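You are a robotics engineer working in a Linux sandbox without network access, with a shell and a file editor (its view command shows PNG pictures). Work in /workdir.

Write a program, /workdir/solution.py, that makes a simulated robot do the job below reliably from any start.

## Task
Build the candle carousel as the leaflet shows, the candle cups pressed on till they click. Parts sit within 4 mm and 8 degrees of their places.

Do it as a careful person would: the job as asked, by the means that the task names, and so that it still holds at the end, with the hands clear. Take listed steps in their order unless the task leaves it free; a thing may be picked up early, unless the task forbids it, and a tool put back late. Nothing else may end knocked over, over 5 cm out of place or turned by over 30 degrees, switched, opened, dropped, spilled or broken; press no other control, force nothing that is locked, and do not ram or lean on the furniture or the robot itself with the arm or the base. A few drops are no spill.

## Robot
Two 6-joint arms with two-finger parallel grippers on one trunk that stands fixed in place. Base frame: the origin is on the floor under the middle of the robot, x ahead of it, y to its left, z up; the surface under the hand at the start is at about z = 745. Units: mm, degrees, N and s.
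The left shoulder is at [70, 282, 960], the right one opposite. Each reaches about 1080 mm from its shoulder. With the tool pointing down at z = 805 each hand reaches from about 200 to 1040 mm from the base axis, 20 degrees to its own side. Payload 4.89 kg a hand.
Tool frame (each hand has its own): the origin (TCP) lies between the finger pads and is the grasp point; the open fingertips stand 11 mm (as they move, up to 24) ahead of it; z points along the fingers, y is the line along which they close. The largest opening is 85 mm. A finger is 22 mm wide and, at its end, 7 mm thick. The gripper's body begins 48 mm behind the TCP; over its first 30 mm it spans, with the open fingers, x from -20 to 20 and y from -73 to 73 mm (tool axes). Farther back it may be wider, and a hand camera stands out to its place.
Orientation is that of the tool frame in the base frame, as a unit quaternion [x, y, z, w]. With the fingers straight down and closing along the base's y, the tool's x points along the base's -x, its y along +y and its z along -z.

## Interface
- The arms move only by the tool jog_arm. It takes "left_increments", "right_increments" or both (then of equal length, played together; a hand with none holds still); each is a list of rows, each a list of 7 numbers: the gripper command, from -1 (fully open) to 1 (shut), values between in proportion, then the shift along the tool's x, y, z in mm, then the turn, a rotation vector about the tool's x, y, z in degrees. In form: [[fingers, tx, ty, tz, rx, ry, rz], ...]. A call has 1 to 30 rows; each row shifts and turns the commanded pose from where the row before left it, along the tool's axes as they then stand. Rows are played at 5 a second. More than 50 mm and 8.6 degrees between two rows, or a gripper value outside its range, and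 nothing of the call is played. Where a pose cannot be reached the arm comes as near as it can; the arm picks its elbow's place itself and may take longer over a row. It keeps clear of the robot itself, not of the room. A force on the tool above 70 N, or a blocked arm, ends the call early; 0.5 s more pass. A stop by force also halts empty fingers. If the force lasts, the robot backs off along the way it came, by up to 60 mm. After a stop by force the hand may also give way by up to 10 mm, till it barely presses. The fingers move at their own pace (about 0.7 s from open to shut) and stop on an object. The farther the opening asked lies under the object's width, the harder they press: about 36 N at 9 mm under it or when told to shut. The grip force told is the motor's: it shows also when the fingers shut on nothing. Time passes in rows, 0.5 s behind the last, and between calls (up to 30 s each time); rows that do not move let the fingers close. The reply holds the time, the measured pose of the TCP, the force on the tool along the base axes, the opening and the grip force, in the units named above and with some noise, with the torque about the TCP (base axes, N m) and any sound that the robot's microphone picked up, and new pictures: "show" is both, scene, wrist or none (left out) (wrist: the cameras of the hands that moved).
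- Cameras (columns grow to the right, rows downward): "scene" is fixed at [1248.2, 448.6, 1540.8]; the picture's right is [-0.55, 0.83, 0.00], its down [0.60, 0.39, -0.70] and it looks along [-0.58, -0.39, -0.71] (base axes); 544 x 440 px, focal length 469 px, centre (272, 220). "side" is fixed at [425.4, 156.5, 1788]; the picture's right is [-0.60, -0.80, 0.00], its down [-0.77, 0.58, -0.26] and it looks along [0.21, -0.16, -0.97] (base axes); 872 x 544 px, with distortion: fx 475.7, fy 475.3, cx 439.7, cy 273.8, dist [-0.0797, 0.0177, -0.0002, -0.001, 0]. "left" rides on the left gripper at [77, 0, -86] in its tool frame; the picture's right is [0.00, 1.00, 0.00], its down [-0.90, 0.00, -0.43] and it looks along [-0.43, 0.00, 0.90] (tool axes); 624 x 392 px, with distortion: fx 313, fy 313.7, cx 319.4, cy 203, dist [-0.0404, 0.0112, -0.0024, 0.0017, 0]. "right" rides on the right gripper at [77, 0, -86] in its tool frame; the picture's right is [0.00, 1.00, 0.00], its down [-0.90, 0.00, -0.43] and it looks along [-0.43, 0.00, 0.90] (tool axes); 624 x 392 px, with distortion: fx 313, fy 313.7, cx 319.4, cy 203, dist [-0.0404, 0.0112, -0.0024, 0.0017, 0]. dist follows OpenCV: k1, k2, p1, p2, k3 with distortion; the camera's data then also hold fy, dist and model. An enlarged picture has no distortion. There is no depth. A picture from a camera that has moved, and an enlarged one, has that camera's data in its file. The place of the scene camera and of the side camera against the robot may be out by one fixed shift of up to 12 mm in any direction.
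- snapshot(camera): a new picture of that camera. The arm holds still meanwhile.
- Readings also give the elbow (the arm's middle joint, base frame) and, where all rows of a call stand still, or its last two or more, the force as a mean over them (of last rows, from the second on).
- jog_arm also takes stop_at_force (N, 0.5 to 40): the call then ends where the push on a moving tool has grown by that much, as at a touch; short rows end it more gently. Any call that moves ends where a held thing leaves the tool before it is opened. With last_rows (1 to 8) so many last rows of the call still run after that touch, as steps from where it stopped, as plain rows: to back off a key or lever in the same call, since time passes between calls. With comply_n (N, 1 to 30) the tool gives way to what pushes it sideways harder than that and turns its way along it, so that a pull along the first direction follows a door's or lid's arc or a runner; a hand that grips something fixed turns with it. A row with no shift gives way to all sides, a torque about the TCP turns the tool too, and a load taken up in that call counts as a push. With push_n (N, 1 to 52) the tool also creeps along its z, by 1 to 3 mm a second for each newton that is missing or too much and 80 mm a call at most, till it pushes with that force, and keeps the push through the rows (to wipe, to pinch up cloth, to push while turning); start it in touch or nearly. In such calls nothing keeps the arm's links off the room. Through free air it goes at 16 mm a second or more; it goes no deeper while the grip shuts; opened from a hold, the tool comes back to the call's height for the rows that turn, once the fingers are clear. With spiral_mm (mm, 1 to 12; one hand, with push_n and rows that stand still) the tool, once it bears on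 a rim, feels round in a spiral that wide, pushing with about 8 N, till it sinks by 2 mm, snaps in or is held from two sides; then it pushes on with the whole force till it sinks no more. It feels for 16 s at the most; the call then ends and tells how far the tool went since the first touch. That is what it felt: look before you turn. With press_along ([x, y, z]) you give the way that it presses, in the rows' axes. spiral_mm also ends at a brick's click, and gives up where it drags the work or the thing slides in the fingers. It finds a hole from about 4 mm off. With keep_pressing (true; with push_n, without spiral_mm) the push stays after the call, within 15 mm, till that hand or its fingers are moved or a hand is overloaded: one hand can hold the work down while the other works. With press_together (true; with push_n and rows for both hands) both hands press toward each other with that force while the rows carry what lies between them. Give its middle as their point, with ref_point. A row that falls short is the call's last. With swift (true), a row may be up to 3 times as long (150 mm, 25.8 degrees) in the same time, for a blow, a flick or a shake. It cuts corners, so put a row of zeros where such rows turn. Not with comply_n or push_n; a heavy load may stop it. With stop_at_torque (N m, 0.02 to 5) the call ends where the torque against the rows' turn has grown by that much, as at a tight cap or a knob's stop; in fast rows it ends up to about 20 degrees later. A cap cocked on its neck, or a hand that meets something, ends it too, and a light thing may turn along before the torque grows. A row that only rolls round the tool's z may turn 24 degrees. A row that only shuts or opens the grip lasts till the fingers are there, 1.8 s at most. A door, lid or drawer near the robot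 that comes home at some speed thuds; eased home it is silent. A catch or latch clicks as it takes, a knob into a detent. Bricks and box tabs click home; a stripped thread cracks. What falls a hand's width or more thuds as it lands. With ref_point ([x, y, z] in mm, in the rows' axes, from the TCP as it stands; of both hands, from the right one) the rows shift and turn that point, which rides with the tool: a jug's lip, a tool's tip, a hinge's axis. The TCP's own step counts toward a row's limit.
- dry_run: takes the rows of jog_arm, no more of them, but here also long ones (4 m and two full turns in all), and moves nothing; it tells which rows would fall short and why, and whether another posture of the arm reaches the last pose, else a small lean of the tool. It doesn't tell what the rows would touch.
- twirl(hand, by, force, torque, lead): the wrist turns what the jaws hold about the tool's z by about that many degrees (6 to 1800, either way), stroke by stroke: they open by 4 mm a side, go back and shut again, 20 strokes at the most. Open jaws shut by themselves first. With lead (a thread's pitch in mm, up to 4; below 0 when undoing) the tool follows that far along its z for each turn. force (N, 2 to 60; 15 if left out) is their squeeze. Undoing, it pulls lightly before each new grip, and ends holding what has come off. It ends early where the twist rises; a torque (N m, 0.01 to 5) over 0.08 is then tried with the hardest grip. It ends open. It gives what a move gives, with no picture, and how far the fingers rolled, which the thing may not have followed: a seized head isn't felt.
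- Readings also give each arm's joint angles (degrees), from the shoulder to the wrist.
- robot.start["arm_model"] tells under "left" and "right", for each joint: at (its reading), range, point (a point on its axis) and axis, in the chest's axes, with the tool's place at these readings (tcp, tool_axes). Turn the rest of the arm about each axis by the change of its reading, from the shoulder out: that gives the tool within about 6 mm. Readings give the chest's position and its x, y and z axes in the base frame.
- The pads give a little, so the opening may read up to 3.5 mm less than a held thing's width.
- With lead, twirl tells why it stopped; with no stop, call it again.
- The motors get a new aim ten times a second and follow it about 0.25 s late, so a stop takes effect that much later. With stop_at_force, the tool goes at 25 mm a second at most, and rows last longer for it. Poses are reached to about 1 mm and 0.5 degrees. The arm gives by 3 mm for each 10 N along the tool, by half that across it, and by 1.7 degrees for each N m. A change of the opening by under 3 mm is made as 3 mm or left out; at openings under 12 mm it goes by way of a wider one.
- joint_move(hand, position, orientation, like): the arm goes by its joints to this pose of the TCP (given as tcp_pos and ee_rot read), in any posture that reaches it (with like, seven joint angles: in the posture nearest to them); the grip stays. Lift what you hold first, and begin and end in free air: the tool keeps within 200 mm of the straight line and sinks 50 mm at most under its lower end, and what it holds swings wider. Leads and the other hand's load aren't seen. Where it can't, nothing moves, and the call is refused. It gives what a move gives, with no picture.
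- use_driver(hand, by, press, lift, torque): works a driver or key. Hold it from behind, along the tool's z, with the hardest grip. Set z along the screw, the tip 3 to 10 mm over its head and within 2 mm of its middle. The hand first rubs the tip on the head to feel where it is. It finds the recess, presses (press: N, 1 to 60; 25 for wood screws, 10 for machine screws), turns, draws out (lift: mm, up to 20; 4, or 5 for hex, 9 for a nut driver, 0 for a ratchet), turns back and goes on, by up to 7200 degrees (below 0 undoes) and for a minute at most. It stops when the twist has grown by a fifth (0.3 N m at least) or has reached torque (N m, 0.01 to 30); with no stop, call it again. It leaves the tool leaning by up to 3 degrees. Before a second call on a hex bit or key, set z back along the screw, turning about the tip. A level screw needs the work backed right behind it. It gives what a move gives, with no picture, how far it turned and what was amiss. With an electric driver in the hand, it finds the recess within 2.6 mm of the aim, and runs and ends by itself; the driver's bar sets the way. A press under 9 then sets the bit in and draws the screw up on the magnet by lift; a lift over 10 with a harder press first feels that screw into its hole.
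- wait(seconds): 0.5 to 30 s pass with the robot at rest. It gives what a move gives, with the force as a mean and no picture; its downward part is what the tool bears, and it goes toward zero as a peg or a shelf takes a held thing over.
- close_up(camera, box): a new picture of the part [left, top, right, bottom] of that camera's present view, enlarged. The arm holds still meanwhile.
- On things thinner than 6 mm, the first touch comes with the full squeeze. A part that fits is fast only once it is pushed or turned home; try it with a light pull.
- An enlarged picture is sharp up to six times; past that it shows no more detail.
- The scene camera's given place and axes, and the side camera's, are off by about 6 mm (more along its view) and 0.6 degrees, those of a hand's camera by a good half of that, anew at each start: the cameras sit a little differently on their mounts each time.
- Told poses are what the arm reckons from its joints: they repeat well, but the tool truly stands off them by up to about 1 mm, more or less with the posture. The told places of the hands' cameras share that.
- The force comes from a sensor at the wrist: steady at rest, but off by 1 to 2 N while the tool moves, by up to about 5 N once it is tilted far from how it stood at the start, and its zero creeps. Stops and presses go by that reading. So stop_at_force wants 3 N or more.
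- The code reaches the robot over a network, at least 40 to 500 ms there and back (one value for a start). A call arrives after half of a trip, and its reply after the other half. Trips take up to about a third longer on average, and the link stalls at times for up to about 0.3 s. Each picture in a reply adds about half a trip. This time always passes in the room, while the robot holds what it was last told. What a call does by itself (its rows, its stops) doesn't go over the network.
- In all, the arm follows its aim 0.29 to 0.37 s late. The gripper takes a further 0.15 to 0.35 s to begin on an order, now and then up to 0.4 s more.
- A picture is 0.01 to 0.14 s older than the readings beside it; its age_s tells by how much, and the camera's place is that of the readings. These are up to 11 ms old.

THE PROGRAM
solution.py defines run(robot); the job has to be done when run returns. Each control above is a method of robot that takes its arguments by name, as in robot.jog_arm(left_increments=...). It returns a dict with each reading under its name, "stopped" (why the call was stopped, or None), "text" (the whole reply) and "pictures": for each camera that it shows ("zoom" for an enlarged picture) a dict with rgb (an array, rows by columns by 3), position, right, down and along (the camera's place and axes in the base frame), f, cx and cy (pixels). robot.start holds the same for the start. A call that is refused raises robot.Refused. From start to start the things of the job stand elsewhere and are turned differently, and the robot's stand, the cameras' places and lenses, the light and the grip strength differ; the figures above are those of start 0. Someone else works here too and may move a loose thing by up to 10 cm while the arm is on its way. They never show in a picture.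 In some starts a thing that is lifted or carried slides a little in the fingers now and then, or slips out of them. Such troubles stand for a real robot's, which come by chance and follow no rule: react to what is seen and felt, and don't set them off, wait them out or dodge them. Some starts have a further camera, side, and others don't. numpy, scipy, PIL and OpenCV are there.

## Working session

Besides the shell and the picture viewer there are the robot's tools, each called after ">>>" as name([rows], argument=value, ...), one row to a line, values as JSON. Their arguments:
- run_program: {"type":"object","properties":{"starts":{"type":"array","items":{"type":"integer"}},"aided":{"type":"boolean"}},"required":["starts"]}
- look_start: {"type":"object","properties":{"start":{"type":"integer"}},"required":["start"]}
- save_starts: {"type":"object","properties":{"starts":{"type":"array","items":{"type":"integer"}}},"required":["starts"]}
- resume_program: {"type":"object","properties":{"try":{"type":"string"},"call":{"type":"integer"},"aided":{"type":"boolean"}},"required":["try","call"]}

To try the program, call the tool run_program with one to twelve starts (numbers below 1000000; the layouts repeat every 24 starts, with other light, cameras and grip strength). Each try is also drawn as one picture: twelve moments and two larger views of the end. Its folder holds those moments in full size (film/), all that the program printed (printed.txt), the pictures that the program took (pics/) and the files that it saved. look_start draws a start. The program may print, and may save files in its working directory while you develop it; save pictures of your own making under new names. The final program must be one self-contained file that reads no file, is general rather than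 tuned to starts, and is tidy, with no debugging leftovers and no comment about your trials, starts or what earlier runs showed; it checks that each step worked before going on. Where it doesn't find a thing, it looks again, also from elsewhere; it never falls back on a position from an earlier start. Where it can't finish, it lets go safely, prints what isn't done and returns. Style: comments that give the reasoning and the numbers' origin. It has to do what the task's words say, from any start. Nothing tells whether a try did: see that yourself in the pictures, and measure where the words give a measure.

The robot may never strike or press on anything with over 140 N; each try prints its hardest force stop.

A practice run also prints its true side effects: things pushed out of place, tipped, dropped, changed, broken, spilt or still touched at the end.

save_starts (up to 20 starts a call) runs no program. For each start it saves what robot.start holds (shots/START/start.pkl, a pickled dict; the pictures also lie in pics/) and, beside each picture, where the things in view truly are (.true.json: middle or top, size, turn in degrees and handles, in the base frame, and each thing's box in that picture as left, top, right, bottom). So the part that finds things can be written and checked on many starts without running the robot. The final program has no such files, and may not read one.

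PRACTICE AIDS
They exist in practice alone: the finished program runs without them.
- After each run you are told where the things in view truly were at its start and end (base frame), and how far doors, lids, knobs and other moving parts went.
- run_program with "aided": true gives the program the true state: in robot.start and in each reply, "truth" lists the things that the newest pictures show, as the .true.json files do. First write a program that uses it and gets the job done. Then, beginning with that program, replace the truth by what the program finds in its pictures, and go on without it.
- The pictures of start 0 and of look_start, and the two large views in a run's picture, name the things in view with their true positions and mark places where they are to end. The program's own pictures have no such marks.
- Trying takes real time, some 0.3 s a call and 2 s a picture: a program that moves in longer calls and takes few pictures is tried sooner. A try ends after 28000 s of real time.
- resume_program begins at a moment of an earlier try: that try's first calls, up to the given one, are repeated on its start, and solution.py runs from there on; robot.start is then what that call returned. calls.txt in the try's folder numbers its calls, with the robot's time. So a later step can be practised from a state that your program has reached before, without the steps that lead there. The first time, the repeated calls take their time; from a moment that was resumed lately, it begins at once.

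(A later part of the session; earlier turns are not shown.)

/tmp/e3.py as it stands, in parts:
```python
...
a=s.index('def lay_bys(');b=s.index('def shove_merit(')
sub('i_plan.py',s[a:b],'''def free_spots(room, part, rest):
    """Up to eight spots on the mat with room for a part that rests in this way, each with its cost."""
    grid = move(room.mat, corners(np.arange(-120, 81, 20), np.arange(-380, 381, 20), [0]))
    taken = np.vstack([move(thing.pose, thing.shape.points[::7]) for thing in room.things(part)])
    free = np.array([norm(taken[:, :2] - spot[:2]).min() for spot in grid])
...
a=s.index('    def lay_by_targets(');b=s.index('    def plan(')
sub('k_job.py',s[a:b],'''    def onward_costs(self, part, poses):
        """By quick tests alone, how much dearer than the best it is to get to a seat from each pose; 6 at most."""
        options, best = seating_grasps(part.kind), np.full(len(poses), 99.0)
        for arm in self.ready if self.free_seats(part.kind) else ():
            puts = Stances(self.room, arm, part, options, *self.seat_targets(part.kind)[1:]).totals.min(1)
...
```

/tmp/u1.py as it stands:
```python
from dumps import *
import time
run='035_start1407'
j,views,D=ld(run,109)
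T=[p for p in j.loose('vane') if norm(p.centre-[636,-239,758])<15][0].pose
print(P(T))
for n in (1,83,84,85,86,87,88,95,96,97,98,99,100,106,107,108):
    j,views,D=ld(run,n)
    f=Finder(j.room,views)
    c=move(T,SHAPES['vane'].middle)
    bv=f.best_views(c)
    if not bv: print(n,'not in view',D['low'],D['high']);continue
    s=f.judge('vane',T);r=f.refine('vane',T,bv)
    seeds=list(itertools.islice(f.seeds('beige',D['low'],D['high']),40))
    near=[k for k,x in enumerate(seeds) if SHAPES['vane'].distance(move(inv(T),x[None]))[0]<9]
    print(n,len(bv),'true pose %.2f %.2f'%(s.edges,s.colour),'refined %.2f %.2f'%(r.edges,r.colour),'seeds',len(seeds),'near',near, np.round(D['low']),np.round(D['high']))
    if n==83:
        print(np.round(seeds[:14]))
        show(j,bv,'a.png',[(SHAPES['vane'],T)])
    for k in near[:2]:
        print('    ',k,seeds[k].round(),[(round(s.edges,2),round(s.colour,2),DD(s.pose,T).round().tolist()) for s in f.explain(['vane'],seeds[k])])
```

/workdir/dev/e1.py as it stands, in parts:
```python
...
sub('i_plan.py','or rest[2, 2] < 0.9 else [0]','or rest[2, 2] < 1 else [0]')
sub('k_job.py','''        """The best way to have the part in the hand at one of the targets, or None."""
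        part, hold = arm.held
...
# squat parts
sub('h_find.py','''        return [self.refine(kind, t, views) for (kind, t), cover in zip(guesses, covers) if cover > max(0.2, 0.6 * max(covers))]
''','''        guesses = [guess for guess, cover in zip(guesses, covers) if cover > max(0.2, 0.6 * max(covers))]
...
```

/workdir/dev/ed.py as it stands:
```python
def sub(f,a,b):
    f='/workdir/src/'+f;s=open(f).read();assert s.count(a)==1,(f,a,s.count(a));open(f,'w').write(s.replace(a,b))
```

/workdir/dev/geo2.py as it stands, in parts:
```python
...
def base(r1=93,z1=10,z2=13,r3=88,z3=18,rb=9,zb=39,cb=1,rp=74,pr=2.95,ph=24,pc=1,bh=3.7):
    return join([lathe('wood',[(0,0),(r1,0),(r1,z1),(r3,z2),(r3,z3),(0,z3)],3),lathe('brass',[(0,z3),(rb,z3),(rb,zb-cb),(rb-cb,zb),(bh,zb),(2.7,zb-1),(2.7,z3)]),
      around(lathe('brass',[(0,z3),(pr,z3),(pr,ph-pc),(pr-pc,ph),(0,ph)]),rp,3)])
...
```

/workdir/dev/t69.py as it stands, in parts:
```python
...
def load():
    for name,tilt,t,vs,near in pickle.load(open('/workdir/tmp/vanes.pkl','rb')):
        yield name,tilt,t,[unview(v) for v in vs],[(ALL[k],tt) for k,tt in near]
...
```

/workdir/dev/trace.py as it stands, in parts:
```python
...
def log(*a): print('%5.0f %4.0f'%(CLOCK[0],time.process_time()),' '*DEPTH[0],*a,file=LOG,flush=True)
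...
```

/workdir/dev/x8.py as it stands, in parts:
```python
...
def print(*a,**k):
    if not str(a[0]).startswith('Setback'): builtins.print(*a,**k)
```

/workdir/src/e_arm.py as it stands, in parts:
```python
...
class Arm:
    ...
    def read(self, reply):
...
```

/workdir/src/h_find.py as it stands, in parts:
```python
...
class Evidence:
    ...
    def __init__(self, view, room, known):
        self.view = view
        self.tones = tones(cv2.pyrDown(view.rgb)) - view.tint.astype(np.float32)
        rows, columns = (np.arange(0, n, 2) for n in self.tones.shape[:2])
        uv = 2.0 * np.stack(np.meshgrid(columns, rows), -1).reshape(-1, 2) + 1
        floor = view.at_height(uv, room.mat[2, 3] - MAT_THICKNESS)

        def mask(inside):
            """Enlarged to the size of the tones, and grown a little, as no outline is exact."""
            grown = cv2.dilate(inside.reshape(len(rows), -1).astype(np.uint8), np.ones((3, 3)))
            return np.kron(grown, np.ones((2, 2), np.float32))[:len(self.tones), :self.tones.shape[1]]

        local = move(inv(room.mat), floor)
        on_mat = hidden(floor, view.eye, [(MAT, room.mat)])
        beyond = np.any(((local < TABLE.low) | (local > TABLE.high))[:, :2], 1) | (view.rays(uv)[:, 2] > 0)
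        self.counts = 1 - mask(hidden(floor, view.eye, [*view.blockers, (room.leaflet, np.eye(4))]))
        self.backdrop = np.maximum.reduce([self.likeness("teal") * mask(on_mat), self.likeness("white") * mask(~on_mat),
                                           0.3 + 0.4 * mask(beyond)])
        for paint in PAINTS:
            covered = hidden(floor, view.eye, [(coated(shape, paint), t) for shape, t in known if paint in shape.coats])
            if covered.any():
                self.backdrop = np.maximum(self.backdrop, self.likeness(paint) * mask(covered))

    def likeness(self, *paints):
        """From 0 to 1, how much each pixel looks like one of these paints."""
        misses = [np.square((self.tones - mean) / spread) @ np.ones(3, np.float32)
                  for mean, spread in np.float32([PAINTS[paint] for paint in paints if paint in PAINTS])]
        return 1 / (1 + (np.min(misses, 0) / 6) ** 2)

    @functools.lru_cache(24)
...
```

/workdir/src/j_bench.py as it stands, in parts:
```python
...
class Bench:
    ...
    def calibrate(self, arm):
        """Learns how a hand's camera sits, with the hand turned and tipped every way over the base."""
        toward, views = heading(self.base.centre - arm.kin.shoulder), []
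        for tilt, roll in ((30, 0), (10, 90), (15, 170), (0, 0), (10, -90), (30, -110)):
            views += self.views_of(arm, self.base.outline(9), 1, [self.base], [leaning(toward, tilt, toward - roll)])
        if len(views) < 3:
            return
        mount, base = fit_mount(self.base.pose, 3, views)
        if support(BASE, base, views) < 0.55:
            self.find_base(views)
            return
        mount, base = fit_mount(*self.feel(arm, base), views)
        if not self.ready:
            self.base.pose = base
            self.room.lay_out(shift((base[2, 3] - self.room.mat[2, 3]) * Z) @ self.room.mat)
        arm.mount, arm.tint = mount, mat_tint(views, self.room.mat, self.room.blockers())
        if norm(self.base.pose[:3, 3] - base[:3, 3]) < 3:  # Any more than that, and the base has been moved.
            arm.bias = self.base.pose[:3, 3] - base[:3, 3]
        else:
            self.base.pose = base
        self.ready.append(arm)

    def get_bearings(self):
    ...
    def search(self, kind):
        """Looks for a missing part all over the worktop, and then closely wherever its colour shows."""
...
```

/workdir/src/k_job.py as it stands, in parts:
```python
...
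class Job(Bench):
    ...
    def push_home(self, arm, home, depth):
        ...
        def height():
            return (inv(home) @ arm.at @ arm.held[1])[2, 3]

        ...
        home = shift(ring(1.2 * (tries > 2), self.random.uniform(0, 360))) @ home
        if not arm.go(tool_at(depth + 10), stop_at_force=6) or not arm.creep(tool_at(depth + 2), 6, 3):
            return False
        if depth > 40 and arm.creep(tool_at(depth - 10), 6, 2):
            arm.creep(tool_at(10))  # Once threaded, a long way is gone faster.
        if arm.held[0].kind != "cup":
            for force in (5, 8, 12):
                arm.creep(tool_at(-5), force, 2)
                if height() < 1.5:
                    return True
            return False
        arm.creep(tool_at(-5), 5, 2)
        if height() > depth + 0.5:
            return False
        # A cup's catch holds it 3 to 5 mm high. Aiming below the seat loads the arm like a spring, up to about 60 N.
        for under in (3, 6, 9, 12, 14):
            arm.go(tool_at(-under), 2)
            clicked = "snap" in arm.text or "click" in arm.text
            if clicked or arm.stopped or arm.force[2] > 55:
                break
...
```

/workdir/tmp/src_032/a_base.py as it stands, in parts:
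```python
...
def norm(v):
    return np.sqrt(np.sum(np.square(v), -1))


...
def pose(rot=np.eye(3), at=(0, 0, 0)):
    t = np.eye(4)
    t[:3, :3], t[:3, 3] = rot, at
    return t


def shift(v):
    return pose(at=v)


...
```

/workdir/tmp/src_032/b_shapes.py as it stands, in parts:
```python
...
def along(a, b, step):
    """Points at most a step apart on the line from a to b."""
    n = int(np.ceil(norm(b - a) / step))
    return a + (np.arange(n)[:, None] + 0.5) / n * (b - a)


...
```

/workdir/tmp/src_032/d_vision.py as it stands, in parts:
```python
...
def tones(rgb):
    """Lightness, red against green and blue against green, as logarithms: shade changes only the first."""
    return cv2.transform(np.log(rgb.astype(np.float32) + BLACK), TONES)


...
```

View /workdir/tmp/a.png

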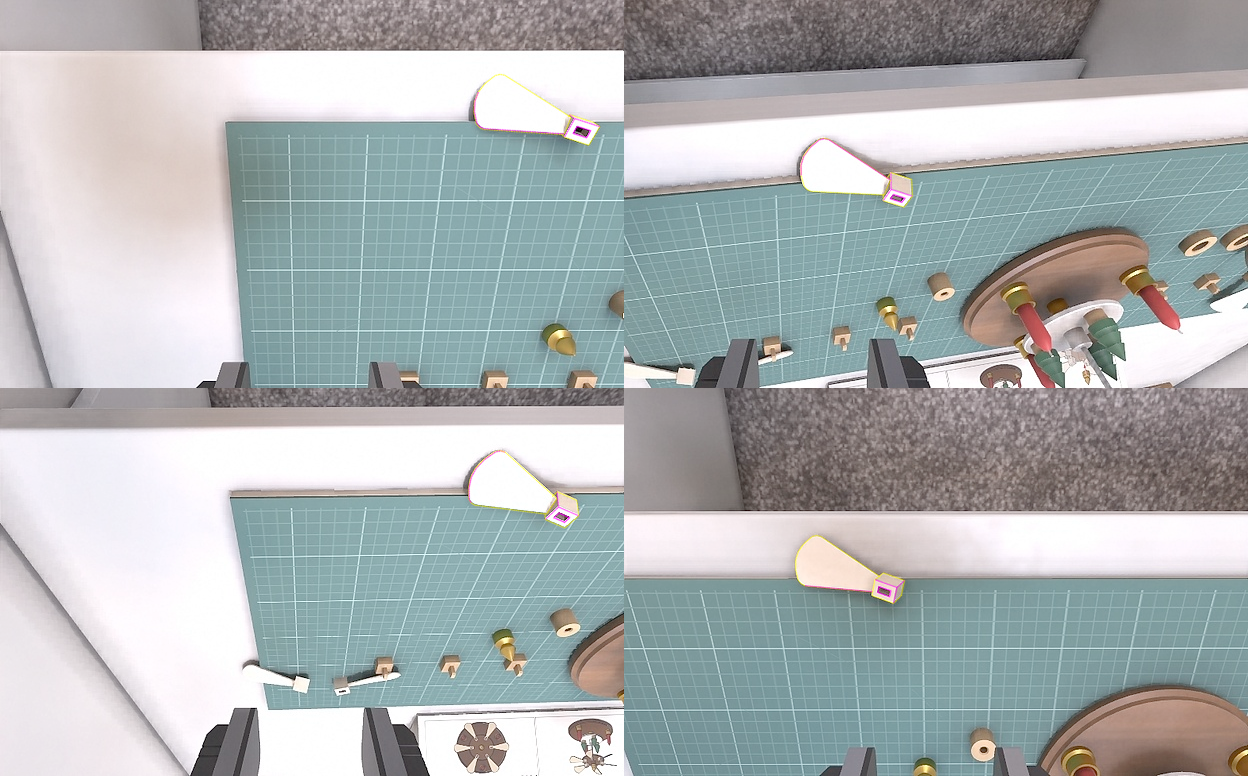

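```bash
cd /workdir; cat src/d_vision.py; sed -n '/def make_vane/,/^SHAPES/p' src/c_parts.py
```

```text
# ---------------------------------------------------------------------------------------------
# Pictures, and fitting a shape to the edges in them.
# ---------------------------------------------------------------------------------------------

def sample(image, uv):
    """The image at any array of (column, row) places; zero outside."""
    flat = uv.reshape(-1, 2).astype(np.float32)
    count = len(flat)
    flat = np.vstack([flat, np.zeros((256 - count % 256, 2), np.float32)]).reshape(-1, 256, 2)
    values = cv2.remap(image, flat, None, cv2.INTER_LINEAR)
    return values.reshape(-1, *image.shape[2:])[:count].reshape(*uv.shape[:-1], *image.shape[2:])


TONES = np.array([(1 / 3, 1 / 3, 1 / 3), (1, -1, 0), (0, -1, 1)])
BLACK = 12  # added to each colour, so that the grain in dark places doesn't count as hue


def tones(rgb):
    """Lightness, red against green and blue against green, as logarithms: shade changes only the first."""
    return cv2.transform(np.log(rgb.astype(np.float32) + BLACK), TONES)


def hidden(points, eye, blockers):
    """Which points have one of these shapes, each at its pose, between them and the eye."""
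    rays = unit(points - eye)
    covered = np.zeros(len(points), bool)
    for shape, t in blockers:
        middle = move(t, shape.middle) - eye
        near = ~covered & (middle @ middle - (rays @ middle) ** 2 < (shape.radius + 1) ** 2)
        if near.any():
            back = inv(t)
            covered[near] = shape.hides(move(back, points[near]), move(back, eye), 0.5)
    return covered


class View:
    """An enlarged (so undistorted) picture. The camera's pose has x to the right, y down and z ahead."""

    def __init__(self, picture, mount=np.eye(4)):
        axes = np.column_stack([picture["right"], picture["down"], picture["along"]])
        self.told = pose(Rotation.from_matrix(axes).as_matrix(), picture["position"])
        self.camera = self.told @ mount
        self.f, self.centre = picture["f"], np.array([picture["cx"], picture["cy"]])
        self.rgb = picture["rgb"]
        self.size = np.array(self.rgb.shape[1::-1])
        self.tool, self.blockers = None, []  # for a hand camera: the tool's pose, and the fingers with their load
        self.tint = np.zeros(3)  # the mat's tones, as this camera gives them

    @property
    def eye(self):
        return self.camera[:3, 3]

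    def project(self, points):
        q = (points - self.eye) @ self.camera[:3, :3]
        return self.centre + self.f * q[..., :2] / np.maximum(q[..., 2:], 1e-3)

    def rays(self, uv):
        xy = (uv - self.centre) / self.f
        return np.concatenate([xy, np.ones_like(xy[..., :1])], -1) @ self.camera[:3, :3].T

    def at_height(self, uv, z):
        rays = self.rays(np.asarray(uv, float))
        return self.eye + rays * ((z - self.eye[2]) / rays[..., 2:])

    def scale(self, point):
        """Pixels for each mm at that point."""
        return self.f / max(np.dot(point - self.eye, self.camera[:3, 2]), 1.0)

    def sees(self, points, blockers=()):
        """Which points lie in the picture with nothing known in front of them."""
        uv = self.project(points)
        seen = np.all((uv > 2) & (uv < self.size - 3), 1)
        seen[seen] = ~hidden(points[seen], self.eye, [*self.blockers, *blockers])
        return seen

    @functools.lru_cache(16)
    def slope(self, level):
        """The tones' gradients by column and by row, at a blur of about 2 ** level pixels.

        Lightness counts for less than hue, which plays down shadows and the mat's grid. A step
        of 1 in a tone gives a peak of about 1 at every level. Each colour's change is taken against
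        its mean round about, as true logarithms would shift a blurred edge toward its dark side.
        """
        image = self.rgb.astype(np.float32)
        for _ in range(level):
            image = cv2.pyrDown(image)
        image, mean = cv2.GaussianBlur(image, (0, 0), 1), cv2.GaussianBlur(image, (0, 0), 6) + BLACK
        mix = TONES * [[0.8], [1.2], [1.2]]
        return [cv2.transform(cv2.Sobel(image, -1, dx, 1 - dx, scale=0.42) / mean, mix) for dx in (1, 0)]

    def edge_strength(self, uv, normals, level):
        """From 0 to 1: how clear an edge runs across these normals at these places."""
        gx, gy = (sample(g, uv / 2 ** level) for g in self.slope(level))
        nx, ny = normals[..., :1], normals[..., 1:]
        strength = np.maximum(norm(gx * nx + gy * ny) - 1.2 * norm(gy * nx - gx * ny), 0)
        return strength / (strength + 0.1)


def visible_edges(shape, t, view, blockers=()):
    """The edges that a view shows of a shape at pose t, as rows (point, tangent), and their weights."""
    eye = move(inv(t), view.eye)
    points, tangents, weights = shape.showing(eye)
    index = np.flatnonzero(view.sees(move(t, points), blockers))
    index = index[::len(index) // 800 + 1]
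    index = index[~shape.hides(points[index], eye)]
    return np.c_[points, tangents][index], weights[index]


def match_edges(edges, t, view, reach):
    """Looks up to `reach` mm to both sides of each edge for the nearest clear edge in the picture.

    Gives the points, the direction in space in which each was looked for, how far off the edge
    was found (mm) and how clear it is (0 to 1).
    """
    points, tangents = move(t, edges[:, :3]), edges[:, 3:6] @ t[:3, :3].T
    across = unit(np.cross(points - view.eye, tangents))
    uv = view.project(points)
    run = unit(view.project(points + 0.1 * tangents) - uv)
    normals = run[:, ::-1] * [1, -1]
    rate = np.sum((view.project(points + across) - uv) * normals, 1)
    normals, rate = normals * np.sign(rate)[:, None], np.abs(rate) + 1e-6
    span = max(reach * np.median(rate), 3.0)
    level = int(np.clip(np.log2(span / 6), 0, 3))
    steps = np.linspace(-span, span, 25)
    strength = view.edge_strength(uv[:, None] + steps[:, None] * normals[:, None], normals[:, None], level)
    before, here, after = strength[:, :-2], strength[:, 1:-1], strength[:, 2:]
    merit = np.where((here >= before) & (here > after), here, 0) * np.exp(-2 * (steps[1:-1] / span) ** 2)
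    rows, best = np.arange(len(uv)), merit.argmax(1)
    a, b, c = before[rows, best], here[rows, best], after[rows, best]
    found = steps[best + 1] + span / 12 * np.clip(0.5 * (c - a) / np.maximum(2 * b - a - c, 1e-6), -0.5, 0.5)
    return points, across, found / rate, np.where(merit[rows, best] > 0, b, 0)


def edge_terms(edges, weights, t, view, reach, pivot):
    """One view's normal equations for a shift of the shape and a turn about the pivot.

    The errors of neighbouring edge points go together, so a view counts as 25 separate
    measurements at most, each good to 0.15 mm or 0.7 pixels, or less in the coarse rounds.
    """
    if len(edges) < 6:
        return np.zeros((6, 6)), np.zeros(6)
    points, across, miss, clear = match_edges(edges, t, view, reach)
    noise = max(0.15, 0.7 / view.scale(pivot))
    w = weights * clear ** 2 / (1 + (miss / max(reach / 3, noise)) ** 2)
    w *= min(25 / weights.sum(), 0.3) / max(noise, reach / 8) ** 2
    rows = np.c_[across, np.cross(points - pivot, across)]
    return rows.T @ (rows * w[:, None]), rows.T @ (w * miss)


def belief(shifts, turns, axes=np.eye(4)):
    """The information matrix of a pose that is known to so many mm along, and degrees about, some axes."""
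    rot = np.kron(np.eye(2), axes[:3, :3])
    spread = np.r_[np.broadcast_to(shifts, 3), np.radians(np.broadcast_to(turns, 3))]
    return rot @ np.diag(spread ** -2.0) @ rot.T


def fit(shape, guess, views, prior, reach=3.0, blockers=(), pivot=None, start=None):
    """The pose that lays a shape's edges on those in the views; prior tells how sure the guess is."""
    pivot = shape.middle if pivot is None else pivot
    t = guess if start is None else start
    while True:
        showing = [visible_edges(shape, t, view, blockers) for view in views]
        for _ in range(3):
            point = move(t, pivot)
            info, pull = prior.copy(), prior @ offset(guess, t, pivot)
            for view, (edges, weights) in zip(views, showing):
                h, g = edge_terms(edges, weights, t, view, reach, point)
                info, pull = info + h, pull + g
            t = nudged(t, np.linalg.solve(info, pull), point)
        if reach < 0.7:
            return t
        reach *= 0.6


def support(shape, t, views, blockers=(), slack=0.5):
    """From 0 to 1: how much of a shape's visible edges the views confirm, to within `slack` mm."""
    total = confirmed = 0.0
    for view in views:
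        edges, weights = visible_edges(shape, t, view, blockers)
        if len(edges) >= 6:
            within = max(slack, 1.2 / view.scale(move(t, shape.middle)))
            _, _, miss, clear = match_edges(edges, t, view, 2 * within)
            confirmed += np.sum(weights * np.minimum(clear / 0.6, 1) * np.exp(-(miss / within) ** 4))
            total += weights.sum()
    return confirmed / max(total, 10.0)
def make_vane(height):
    """A block with an upright slot through it, and at that height a blade along x, pitched by 28 degrees."""
    block = box("beige", (-7.55, 7.55), (-5.58, 5.58), (0, 15))
    rim = np.array([(4.1, 2.1, 0), (-4.1, 2.1, 0), (-4.1, -2.1, 0), (4.1, -2.1, 0)])
    mouths = [edge_rows(along(a, b, 1.0) + z * Z, unit(b - a), normal, normal, 1)
              for z, normal in ((15, Z), (0, -Z)) for a, b in zip(rim, np.roll(rim, 1, 0))]
    block = Shape(block.solids, block.coats, np.vstack([block.edges, *mouths]), block.skin, block.paint)
    outline = [(7.55, 5.2), (53.9, 16.9), (56.8, 16.6), (59.3, 15.1), (63.3, 8.9), (65.3, 2.9)]
    blade = hull("beige", [p for x, y in outline for p in corners([x], (-y, y), (-0.72, 0.72))])
    return block + blade.placed(shift(height * Z) @ turn(X, 28))


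PIN_CIRCLE, PEG_CIRCLE, TAB_CIRCLE = 74.0, 33.0, 37.0
BASE_TOP, BUSH_TOP, COLLAR_TOP = 17.9, 39.8, 27.3
SOCKET = [(2.6, 1.4), (4, 0)]  # The chamfered mouth of the hole that goes over a 5 mm peg.

BASE = join([
    lathe("brown", [(0, 0), (93, 0), (93, 10.7), (88, 13.4), (88, BASE_TOP), (0, BASE_TOP)], 3),
    lathe("brass", [(0, BASE_TOP), (8.95, BASE_TOP), (8.95, 38.8), (7.95, BUSH_TOP), (4.1, BUSH_TOP),
                    (2.7, 38.4), (2.7, BASE_TOP)]),
    around(peg("brass", 2.92, BASE_TOP, 23.8), PIN_CIRCLE, 3)])

SHAPES = {
```

```bash
cd /workdir/dev; export OMP_NUM_THREADS=1 OPENBLAS_NUM_THREADS=1; cat > /tmp/u2.py <<'E'
from dumps import *
import re
# brightness of the sweeps, and what was missing after them
for rd in sorted(glob.glob('/workdir/runs/03[0-25]_start*')):
    f=glob.glob(rd+'/d001_review.pkl')
    if not f: continue
    D=pickle.load(open(f[0],'rb'))
    sat=[];
    for v in D['views']:
        im=cv2.imdecode(v['jpg'],1);sat.append((im.min(2)>248).mean())
    m=re.search(r'review d001.*missing (.*)',open(rd+'/log.txt').read())
    print(rd[-14:],'burnt L/R %.2f %.2f'%(np.mean(sat[:12]),np.mean(sat[12:])),[np.round(a['tint'],2).tolist() for a in D['state']['arms']],m and m[1])
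E
PYTHONPATH=.:$PYTHONPATH python3 /tmp/u2.py; sed -n 1,70p ../src/b_shapes.py
```

```text
s/030_start313 burnt L/R 0.00 0.01 [[4.699999809265137, -0.25, -0.019999999552965164], [4.650000095367432, -0.30000001192092896, 0.019999999552965164]] {}
s/030_start314 burnt L/R 0.00 0.00 [[4.599999904632568, -0.23999999463558197, -0.009999999776482582], [4.570000171661377, -0.23999999463558197, -0.009999999776482582]] {}
s/030_start315 burnt L/R 0.00 0.00 [[4.550000190734863, -0.25999999046325684, -0.019999999552965164], [4.559999942779541, -0.23000000417232513, -0.03999999910593033]] {}
s/030_start317 burnt L/R 0.00 0.00 [[4.659999847412109, -0.27000001072883606, 0.019999999552965164], [4.690000057220459, -0.20999999344348907, -0.0]] {}
s/030_start318 burnt L/R 0.00 0.00 [[0.0, 0.0, 0.0], [4.639999866485596, -0.23000000417232513, -0.03999999910593033]] {}
s/030_start319 burnt L/R 0.00 0.00 [[4.699999809265137, -0.2800000011920929, 0.009999999776482582], [4.579999923706055, -0.23999999463558197, -0.019999999552965164]] {}
s/030_start321 burnt L/R 0.00 0.00 [[4.570000171661377, -0.25999999046325684, -0.019999999552965164], [4.590000152587891, -0.27000001072883606, -0.019999999552965164]] {}
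s/030_start322 burnt L/R 0.00 0.00 [[4.610000133514404, -0.23999999463558197, -0.029999999329447746], [4.550000190734863, -0.20999999344348907, -0.05000000074505806]] {}
s/030_start324 burnt L/R 0.00 0.00 [[4.710000038146973, -0.23000000417232513, -0.029999999329447746], [4.590000152587891, -0.23000000417232513, -0.03999999910593033]] {}
s/030_start326 burnt L/R 0.00 0.00 [[4.570000171661377, -0.23999999463558197, -0.029999999329447746], [4.519999980926514, -0.23999999463558197, -0.009999999776482582]] {}
/031_start1344 burnt L/R 0.00 0.00 [[4.599999904632568, -0.20999999344348907, -0.05999999865889549], [4.610000133514404, -0.2800000011920929, 0.0]] {}
/031_start1351 burnt L/R 0.00 0.00 [[4.650000095367432, -0.2800000011920929, -0.05000000074505806], [4.510000228881836, -0.2199999988079071, -0.029999999329447746]] {}
/031_start1353 burnt L/R 0.00 0.00 [[4.550000190734863, -0.23000000417232513, -0.05999999865889549], [4.539999961853027, -0.23999999463558197, -0.019999999552965164]] {}
/031_start1355 burnt L/R 0.00 0.00 [[4.590000152587891, -0.25, -0.009999999776482582], [4.53000020980835, -0.2800000011920929, -0.009999999776482582]] {'candle': 1}
/031_start1357 burnt L/R 0.00 0.00 [[4.610000133514404, -0.25, -0.029999999329447746], [4.590000152587891, -0.25, -0.019999999552965164]] {}
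/031_start1359 burnt L/R 0.00 0.00 [[4.550000190734863, -0.20999999344348907, -0.03999999910593033], [4.610000133514404, -0.23000000417232513, -0.03999999910593033]] {}
/031_start1360 burnt L/R 0.00 0.00 [[4.619999885559082, -0.28999999165534973, 0.019999999552965164], [4.619999885559082, -0.28999999165534973, 0.0]] {}
/031_start1361 burnt L/R 0.00 0.00 [[4.639999866485596, -0.2199999988079071, -0.019999999552965164], [4.659999847412109, -0.2800000011920929, 0.0]] {}
/031_start1364 burnt L/R 0.00 0.00 [[4.639999866485596, -0.2199999988079071, -0.03999999910593033], [4.53000020980835, -0.25, -0.029999999329447746]] {'candle': 1}
/031_start1365 burnt L/R 0.00 0.00 [[4.670000076293945, -0.27000001072883606, -0.0], [4.599999904632568, -0.27000001072883606, -0.019999999552965164]] {}
/032_start1368 burnt L/R 0.00 0.00 [[4.630000114440918, -0.20999999344348907, -0.029999999329447746], [4.610000133514404, -0.2800000011920929, 0.029999999329447746]] {}
/032_start1370 burnt L/R 0.00 0.00 [[4.679999828338623, -0.25, -0.029999999329447746], [4.460000038146973, -0.23000000417232513, -0.05000000074505806]] {}
/032_start1372 burnt L/R 0.00 0.00 [[4.820000171661377, -0.28999999165534973, 0.0], [4.639999866485596, -0.23999999463558197, -0.009999999776482582]] {}
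/032_start1373 burnt L/R 0.00 0.00 [[4.579999923706055, -0.25, -0.019999999552965164], [4.559999942779541, -0.25, -0.019999999552965164]] {}
/032_start1378 burnt L/R 0.00 0.01 [[4.650000095367432, -0.23999999463558197, -0.03999999910593033], [4.590000152587891, -0.25, -0.009999999776482582]] {}
/032_start1379 burnt L/R 0.00 0.00 [[4.489999771118164, -0.25, -0.009999999776482582], [4.559999942779541, -0.27000001072883606, 0.029999999329447746]] {}
/032_start1381 burnt L/R 0.00 0.00 [[4.550000190734863, -0.27000001072883606, -0.009999999776482582], [4.590000152587891, -0.27000001072883606, -0.0]] {}
/032_start1386 burnt L/R 0.00 0.01 [[4.670000076293945, -0.2800000011920929, -0.009999999776482582], [4.599999904632568, -0.23000000417232513, -0.029999999329447746]] {}
/032_start1388 burnt L/R 0.00 0.02 [[4.769999980926514, -0.2800000011920929, 0.0], [4.619999885559082, -0.3199999928474426, 0.029999999329447746]] {}
/032_start1391 burnt L/R 0.00 0.00 [[4.489999771118164, -0.2800000011920929, -0.0], [4.449999809265137, -0.25999999046325684, 0.0]] {}
/035_start1393 burnt L/R 0.00 0.00 [[4.650000095367432, -0.2199999988079071, -0.05000000074505806], [4.610000133514404, -0.20999999344348907, -0.03999999910593033]] {}
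/035_start1395 burnt L/R 0.00 0.00 [[4.480000019073486, -0.20999999344348907, -0.05999999865889549], [4.53000020980835, -0.25999999046325684, 0.019999999552965164]] {}
/035_start1398 burnt L/R 0.00 0.00 [[0.0, 0.0, 0.0], [4.460000038146973, -0.20999999344348907, -0.03999999910593033]] {}
/035_start1399 burnt L/R 0.00 0.00 [[4.579999923706055, -0.20999999344348907, -0.03999999910593033], [4.5, -0.27000001072883606, 0.019999999552965164]] {}
/035_start1400 burnt L/R 0.00 0.00 [[4.579999923706055, -0.25999999046325684, -0.009999999776482582], [4.610000133514404, -0.25, -0.03999999910593033]] {}
/035_start1401 burnt L/R 0.01 0.00 [[4.639999866485596, -0.25999999046325684, -0.0], [4.760000228881836, -0.25, -0.019999999552965164]] {}
/035_start1404 burnt L/R 0.00 0.00 [[4.590000152587891, -0.27000001072883606, -0.019999999552965164], [4.590000152587891, -0.28999999165534973, -0.009999999776482582]] {}
/035_start1406 burnt L/R 0.00 0.00 [[4.619999885559082, -0.25999999046325684, -0.009999999776482582], [4.550000190734863, -0.23999999463558197, -0.029999999329447746]] {}
/035_start1407 burnt L/R 0.10 0.00 [[4.550000190734863, -0.23999999463558197, -0.019999999552965164], [4.869999885559082, -0.25999999046325684, 0.019999999552965164]] {'tree': 1, 'vane': 1}
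/035_start1408 burnt L/R 0.00 0.00 [[4.539999961853027, -0.27000001072883606, 0.0], [4.670000076293945, -0.2800000011920929, 0.009999999776482582]] {}


# ---------------------------------------------------------------------------------------------
# Shapes: what is needed of a rigid thing to find it in a picture and to keep clear of it.
# ---------------------------------------------------------------------------------------------

class Shape:
    """A union of convex solids.

    solids: for each, rows (outward normal, distance from the origin), with the name of its colour in coats.
    edges:  rows (point, tangent, the normals of the two faces that meet there, 1 if it is a crease,
            the radius if they are strips of one curved face). With no crease it shows only on the outline.
    skin:   rows (point, normal) spread over the surface, with the name of its colour in paint.
    """

    def __init__(self, solids, coats, edges, skin, paint):
        self.solids, self.coats, self.edges, self.skin, self.paint = solids, np.array(coats), edges, skin, paint
        self.planes = np.vstack(solids)
        self.starts = np.cumsum([0] + [len(s) for s in solids[:-1]])
        self.points = np.vstack([edges[edges[:, 12] > 0, :3], skin[:, :3]])
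        self.corners = self.points[ConvexHull(self.points).vertices]
        self.low, self.high = self.points.min(0), self.points.max(0)
        self.middle = (self.low + self.high) / 2
        self.radius = norm(self.corners - self.middle).max()

    def __add__(self, other):
        return Shape(self.solids + other.solids, np.r_[self.coats, other.coats], np.vstack([self.edges, other.edges]),
                     np.vstack([self.skin, other.skin]), np.r_[self.paint, other.paint])

    def placed(self, t):
        rot = t[:3, :3].T
        solids = [np.c_[s[:, :3] @ rot, s[:, 3] + s[:, :3] @ rot @ t[:3, 3]] for s in self.solids]
        e = self.edges
        edges = np.c_[move(t, e[:, :3]), e[:, 3:6] @ rot, e[:, 6:9] @ rot, e[:, 9:12] @ rot, e[:, 12:]]
        return Shape(solids, self.coats, edges, np.c_[move(t, self.skin[:, :3]), self.skin[:, 3:] @ rot], self.paint)

    def distance(self, points):
        """Signed distance from the surface; never too large, a little too small off the corners."""
        heights = self.planes[:, :3] @ points.T - self.planes[:, 3:]
        return np.maximum.reduceat(heights, self.starts).min(0)

    def nearest(self, groups, cap):
        """For each group of points, the distance of the nearest one, or cap if that is less."""
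        group, index = np.nonzero(np.all((groups > self.low - cap) & (groups < self.high + cap), -1))
        least = np.full(len(groups), float(cap))
        if len(group):
            np.minimum.at(least, group, self.distance(groups[group, index]))
        return least

    def hides(self, points, eye, grow=-0.3):
        """Which points have this shape between them and the eye.

        The first 2.5 mm of a ray don't count, so the rim of a bore shows although solids have no bores.
        """
        rays = eye - points
        heights = self.planes[:, :3] @ points.T - self.planes[:, 3:] - grow
        rates = self.planes[:, :3] @ unit(rays).T + 1e-12
        crossing = -heights / rates
        enter = np.maximum.reduceat(np.where(rates < 0, crossing, 2.5), self.starts)
        leave = np.minimum.reduceat(np.where(rates > 0, crossing, norm(rays)), self.starts)
        return (leave > enter).any(0)

    def showing(self, eye):
        """The edges on the outline and the creases between faces turned to the eye.

        Gives their points, their tangents and weights: a crease counts half, as the light may hide it.
        """
        rays = eye - self.edges[:, :3]
        first = np.einsum("ij,ij->i", rays, self.edges[:, 6:9])
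        second = np.einsum("ij,ij->i", rays, self.edges[:, 9:12])
```

```bash
cd /workdir/dev; export OMP_NUM_THREADS=1 OPENBLAS_NUM_THREADS=1; cp -r ../src ../tmp/src_035; cat lib.py | head -30; python3 - <<'E'
from ed import sub
sub('h_find.py','''        self.tones = tones(cv2.pyrDown(view.rgb)) - view.tint.astype(np.float32)
''','''        rgb = cv2.pyrDown(view.rgb)
        self.tones = tones(rgb) - view.tint.astype(np.float32)
        self.burnt = (rgb.max(2) > 250) & (rgb.min(2) > 215)  # Overexposed, either of the pale paints looks like this.
''')
sub('h_find.py','''        return 1 / (1 + (np.min(misses, 0) / 6) ** 2)
''','''        return np.maximum(1 / (1 + (np.min(misses, 0) / 6) ** 2), self.burnt & ("white" in paints or "beige" in paints))
''')
E
PYTHONPATH=.:$PYTHONPATH python3 /tmp/u1.py | sed 's/np.float64//g' | cut -c1-250
```

```text
import sys,os,pickle,glob,time
sys.path.insert(0,'/workdir');sys.path.insert(0,'/workdir/dev')
for _f in sorted(glob.glob('/workdir/src/*.py')):
    exec(compile(open(_f).read(),_f,'exec'),globals())
from mont import mont
from util import truth,matframe
np.set_printoptions(precision=2,suppress=True,linewidth=170)
def overlay(view,items,crop=None,blockers=(),k=1,gamma=0.7):
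    im=(255*(view.rgb[...,::-1]/255.)**gamma).astype(np.uint8)
    if k!=1: im=cv2.resize(im,None,fx=k,fy=k,interpolation=cv2.INTER_CUBIC)
    im=np.ascontiguousarray(im)
    for shape,t in items:
        e,w=visible_edges(shape,t,view,blockers)
        if not len(e): continue
        a=view.project(move(t,e[:,:3]-0.3*e[:,3:6]));b=view.project(move(t,e[:,:3]+0.3*e[:,3:6]))
        for p,q,ww in zip(a,b,w):
            cv2.line(im,tuple((((p+.5)*k-.5)*16).astype(int).tolist()),tuple((((q+.5)*k-.5)*16).astype(int).tolist()),(0,255,255) if ww==1 else (255,0,255),1,cv2.LINE_AA,4)
    return im
def undist(p):
    if p.get('dist') is None or not np.any(p['dist']): return p
    K=np.array([[p['f'],0,p['cx']],[0,p.get('fy',p['f']),p['cy']],[0,0,1.]]);K2=K.copy();K2[1,1]=p['f']
    return {**p,'rgb':cv2.undistort(p['rgb'],K,np.array(p['dist']),None,K2),'dist':None}
def mkview(d):
    c=d['told'];v=View(dict(rgb=d['rgb'],position=c[:3,3],right=c[:3,0],down=c[:3,1],along=c[:3,2],f=d['f'],cx=d['centre'][0],cy=d['centre'][1]));v.camera=d['camera'];return v
def getshape(k): return BASE if k=='base' else SHAPES[k]
def unpack(x):
    if isinstance(x,dict) and 'rgb' in x:
        v=mkview(x);v.tool=x['tool'];v.blockers=[(fingers(round(x.get('opening',0))),v.tool)] if v.tool is not None else [];return v
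    if isinstance(x,list): return [unpack(y) for y in x]
    return x
[ 642.5 -209.7  756.5][   5.8   17.8 -104.7]
1 4 true pose 0.83 0.20 refined 0.86 0.20 seeds 40 near [15, 21, 24, 29, 35] [-195 -530] [260 500]
     15 [ 639. -231.  761.] [((0.85), (0.2), [-1.0, -0.0, -0.0, -0.0, 2.0, 0.0]), ((0.86), (0.2), [-0.0, -0.0, -0.0, -0.0, -0.0, -0.0]), ((0.31), (0.22), [-6.0, 0.0, 4.0, 3.0, 81.0, 12.0])]
     21 [ 639. -216.  761.] [((0.85), (0.2), [-1.0, -0.0, -0.0, -0.0, 2.0, 0.0]), ((0.43), (0.22), [3.0, 3.0, 0.0, -1.0, -23.0, -3.0]), ((0.85), (0.2), [-0.0, -0.0, -0.0, -0.0, 1.0, 0.0]), ((0.17), (0.13), [-7.0, -10.0, 4.0, -87.0, 20.0, -44.0])]
83 4 true pose 0.82 0.27 refined 0.86 0.27 seeds 40 near [0, 1, 6, 10, 38, 39] [-195 -530] [260 500]
[[ 639. -231.  761.]
 [ 636. -246.  761.]
 [ 621. -234.  780.]
 [ 627. -258.  770.]
 [ 678. -453.  770.]
 [ 663. -453.  770.]
 [ 642. -216.  761.]
 [ 693. -453.  752.]
 [ 672. -465.  752.]
 [ 627.  399.  761.]
 [ 627. -219.  770.]
 [ 627. -477.  752.]
 [ 687. -441.  780.]
 [ 615. -249.  780.]]
     0 [ 639. -231.  761.] [((0.86), (0.27), [-0.0, -0.0, -0.0, -0.0, 1.0, 0.0]), ((0.87), (0.27), [-0.0, -0.0, -0.0, -1.0, -1.0, -0.0]), ((0.22), (0.26), [-3.0, -55.0, -0.0, 106.0, -8.0, -128.0]), ((0.15), (0.24), [-7.0, -8.0, 4.0, -66.0, 3.0, -19.0
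     1 [ 636. -246.  761.] [((0.86), (0.27), [-0.0, -0.0, -0.0, -0.0, 1.0, 0.0]), ((0.87), (0.27), [-0.0, -0.0, -0.0, -0.0, -0.0, -0.0]), ((0.25), (0.29), [-14.0, -54.0, -5.0, -125.0, 45.0, -118.0]), ((0.14), (0.2), [-8.0, -46.0, 5.0, -99.0, -14.0, -
84 not in view [-195.    327.58] [-80.58 490.42]
85 3 true pose 0.86 0.26 refined 0.86 0.26 seeds 5 near [0, 1, 2, 3] [-195. -287.] [ -69. -125.]
     0 [ 639. -228.  761.] [((0.86), (0.26), [-0.0, 0.0, -0.0, 0.0, 1.0, 0.0]), ((0.86), (0.26), [-0.0, 0.0, -0.0, -0.0, -0.0, 0.0]), ((0.38), (0.28), [-6.0, -1.0, 6.0, 2.0, 52.0, 7.0]), ((0.2), (0.12), [-12.0, -21.0, 2.0, -44.0, 73.0, -38.0])]
     1 [ 639. -213.  770.] [((0.86), (0.26), [-0.0, 0.0, -0.0, 0.0, 1.0, 0.0]), ((0.21), (0.22), [-2.0, 9.0, 2.0, -4.0, -18.0, 2.0]), ((0.31), (0.33), [-5.0, 1.0, 4.0, 0.0, 55.0, 6.0]), ((0.24), (0.27), [-8.0, -1.0, 1.0, -36.0, 71.0, -34.0])]
86 not in view [-195.     45.58] [-71.58 208.42]
87 3 true pose 0.90 0.33 refined 0.92 0.33 seeds 8 near [0, 2, 3, 5, 7] [-195. -296.] [ -87. -134.]
     0 [ 639. -228.  761.] [((0.92), (0.33), [-0.0, -0.0, 0.0, 0.0, 0.0, 0.0]), ((0.27), (0.34), [-0.0, 0.0, -0.0, -15.0, -22.0, -1.0]), ((0.2), (0.33), [-20.0, -55.0, 8.0, 115.0, -37.0, 118.0]), ((0.2), (0.36), [-3.0, -7.0, 10.0, -72.0, -55.0, 13.0]
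     2 [ 636. -252.  761.] [((0.92), (0.33), [-0.0, -0.0, 0.0, 0.0, 0.0, 0.0]), ((0.21), (0.3), [-0.0, 11.0, 1.0, -10.0, -28.0, 1.0]), ((0.92), (0.33), [0.0, -0.0, 0.0, 0.0, -1.0, 0.0]), ((0.19), (0.28), [-12.0, -43.0, -3.0, -70.0, 64.0, -79.0])]
88 not in view [-69.42 -80.42] [93.42 82.42]
95 4 true pose 0.88 0.22 refined 0.88 0.22 seeds 30 near [0, 1, 2, 4, 11] [-195 -530] [260 500]
     0 [ 639. -222.  761.] [((0.88), (0.22), [-0.0, -0.0, -0.0, -0.0, 1.0, 0.0]), ((0.87), (0.22), [0.0, -0.0, -0.0, -1.0, -2.0, -0.0]), ((0.26), (0.23), [-14.0, -51.0, 0.0, 121.0, -39.0, 122.0])]
     1 [ 639. -237.  761.] [((0.87), (0.22), [-0.0, -0.0, -0.0, -0.0, 1.0, 0.0]), ((0.87), (0.22), [0.0, -0.0, -0.0, -1.0, -1.0, -0.0]), ((0.22), (0.19), [-0.0, -54.0, 2.0, 104.0, -10.0, -126.0])]
96 3 true pose 0.85 0.28 refined 0.86 0.28 seeds 8 near [0, 1, 2, 3] [-195. -284.] [ -69. -122.]
     0 [ 639. -225.  761.] [((0.86), (0.28), [-0.0, 0.0, 0.0, 0.0, 1.0, 0.0]), ((0.86), (0.28), [-0.0, 0.0, 0.0, 0.0, 0.0, 0.0]), ((0.25), (0.34), [8.0, -3.0, 6.0, -44.0, -99.0, -7.0])]
     1 [ 642. -210.  761.] [((0.86), (0.28), [-0.0, 0.0, 0.0, 0.0, 1.0, 0.0]), ((0.86), (0.28), [0.0, 0.0, 0.0, 0.0, -0.0, -0.0]), ((0.18), (0.29), [-13.0, -53.0, -5.0, -113.0, 43.0, -128.0])]
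97 not in view [-195.    306.58] [-101.58  469.42]
98 not in view [-195.    291.58] [-101.58  454.42]
99 not in view [-195.    321.58] [-104.58  484.42]
100 3 true pose 0.87 0.24 refined 0.89 0.24 seeds 7 near [0, 1, 2, 3] [-195. -296.] [ -78. -134.]
     0 [ 639. -225.  761.] [((0.89), (0.24), [-0.0, -0.0, -0.0, -0.0, 1.0, 0.0]), ((0.34), (0.25), [3.0, 1.0, -2.0, -7.0, -18.0, -3.0]), ((0.19), (0.22), [-17.0, -56.0, -2.0, -122.0, 50.0, -118.0])]
     1 [ 639. -240.  761.] [((0.88), (0.24), [-0.0, -0.0, -0.0, -0.0, 1.0, 0.0]), ((0.89), (0.24), [0.0, -0.0, -0.0, -0.0, -1.0, -0.0]), ((0.19), (0.26), [-17.0, -55.0, -3.0, -114.0, 47.0, -128.0])]
106 3 true pose 0.89 0.23 refined 0.90 0.23 seeds 40 near [0, 1, 2, 8, 9, 13] [-195 -530] [260 500]
     0 [ 636. -231.  761.] [((0.9), (0.23), [-0.0, -0.0, -0.0, -0.0, 0.0, -0.0]), ((0.24), (0.24), [-7.0, 5.0, 3.0, -10.0, -26.0, 3.0]), ((0.19), (0.24), [-14.0, -54.0, -4.0, -124.0, 47.0, -107.0]), ((0.2), (0.24), [-4.0, -15.0, 6.0, 47.0, 85.0, -109
     1 [ 633. -216.  770.] [((0.9), (0.23), [-0.0, -0.0, -0.0, -0.0, 0.0, -0.0]), ((0.23), (0.24), [-5.0, 7.0, 6.0, -13.0, -35.0, -2.0]), ((0.19), (0.28), [-14.0, -54.0, -5.0, -98.0, 47.0, -119.0]), ((0.15), (0.31), [-16.0, -24.0, 6.0, -100.0, 28.0, 
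107 3 true pose 0.90 0.34 refined 0.90 0.34 seeds 9 near [0, 1, 2, 3, 7] [-195. -281.] [ -78. -119.]
     0 [ 639. -228.  761.] [((0.91), (0.34), [-0.0, -0.0, 0.0, 0.0, 0.0, 0.0]), ((0.25), (0.33), [-3.0, 1.0, 7.0, 0.0, -26.0, 1.0]), ((0.15), (0.25), [-15.0, -56.0, 4.0, 138.0, -36.0, 106.0]), ((0.13), (0.27), [-5.0, -38.0, 3.0, -6.0, 80.0, -102.0])]
     1 [ 639. -243.  761.] [((0.9), (0.34), [-0.0, -0.0, 0.0, 0.0, 0.0, 0.0]), ((0.29), (0.33), [-3.0, 3.0, 6.0, -11.0, -23.0, 0.0]), ((0.15), (0.25), [-20.0, -54.0, 14.0, 130.0, -32.0, 100.0]), ((0.13), (0.25), [-10.0, -23.0, 1.0, -61.0, 40.0, -33.0
108 3 true pose 0.89 0.27 refined 0.89 0.27 seeds 4 near [0, 1, 2, 3] [-195. -296.] [ -75. -134.]
     0 [ 639. -225.  761.] [((0.89), (0.27), [-0.0, -0.0, 0.0, 0.0, 0.0, 0.0]), ((0.89), (0.27), [0.0, -0.0, -0.0, -0.0, -1.0, -0.0]), ((0.34), (0.27), [-7.0, -1.0, 7.0, 2.0, 61.0, 7.0])]
     1 [ 639. -240.  761.] [((0.89), (0.27), [-0.0, 0.0, -0.0, 0.0, 0.0, 0.0]), ((0.89), (0.27), [0.0, -0.0, 0.0, -0.0, -0.0, -0.0]), ((0.19), (0.26), [-15.0, -55.0, -1.0, -118.0, 47.0, -123.0]), ((0.23), (0.13), [-11.0, -20.0, 1.0, -45.0, 72.0, -40.
```

```bash
cd /workdir/dev; python3 - <<'E'
from ed import sub
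sub('j_bench.py','''        if norm(self.base.pose[:3, 3] - base[:3, 3]) < 3:  # Any more than that, and the base has been moved.
            arm.bias = self.base.pose[:3, 3] - base[:3, 3]
        else:
            self.base.pose = base
''','''        arm.bias = self.base.pose[:3, 3] - base[:3, 3]
        if norm(arm.bias) > 6:  # Each arm is up to 2 mm out; at more than this, the base has been slid along.
            arm.bias *= Z
            self.base.pose = shift(arm.bias) @ base
''')
sub('k_job.py','''                if height() < 1.5:
                    return True
            return False
''','''                if height() < 1.5:
                    return True
            return height() < 3.5  # It is well in and goes no farther, so the pictures are to decide.
''')
E
cd ..; awk 'length>120' src/*.py; cat src/a_base.py | head -50; grep -n "bias" src/*.py
```

```text
import functools
import itertools

import cv2
import numpy as np
from numpy.linalg import inv
from scipy.spatial import ConvexHull
from scipy.spatial.transform import Rotation

X, Y, Z = np.eye(3)


# ---------------------------------------------------------------------------------------------
# Poses: 4 x 4 matrices, in mm. Angles are in degrees unless a comment says otherwise.
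# ---------------------------------------------------------------------------------------------

def norm(v):
    return np.sqrt(np.sum(np.square(v), -1))


def unit(v):
    v = np.asarray(v, float)
    return v / np.maximum(norm(v), 1e-9)[..., None]


def pose(rot=np.eye(3), at=(0, 0, 0)):
    t = np.eye(4)
    t[:3, :3], t[:3, 3] = rot, at
    return t


def shift(v):
    return pose(at=v)


def turn(axis, angle):
    """The pose that turns about an axis through the origin."""
    return pose(cv2.Rodrigues(unit(axis) * np.radians(angle))[0])


def move(t, points):
    return np.asarray(points, float) @ t[:3, :3].T + t[:3, 3]


def move_each(poses, points):
    """The points as each of a stack of poses moves them."""
    return points @ poses[:, :3, :3].transpose(0, 2, 1) + poses[:, None, :3, 3]


def turn_about(point, axis, angle):
src/e_arm.py:138:        self.bias = np.zeros(3)  # added to this arm's told places, so that both arms agree on where things are
src/e_arm.py:155:        self.at = pose(Rotation.from_quat(value("ee_rot")).as_matrix(), value("tcp_pos") + self.bias)
src/e_arm.py:242:        view = View({**picture, "position": picture["position"] + self.bias}, self.mount)
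src/j_bench.py:155:        arm.bias = self.base.pose[:3, 3] - base[:3, 3]
src/j_bench.py:156:        if norm(arm.bias) > 6:  # Each arm is up to 2 mm out; at more than this, the base has been slid along.
src/j_bench.py:157:            arm.bias *= Z
src/j_bench.py:158:            self.base.pose = shift(arm.bias) @ base
```

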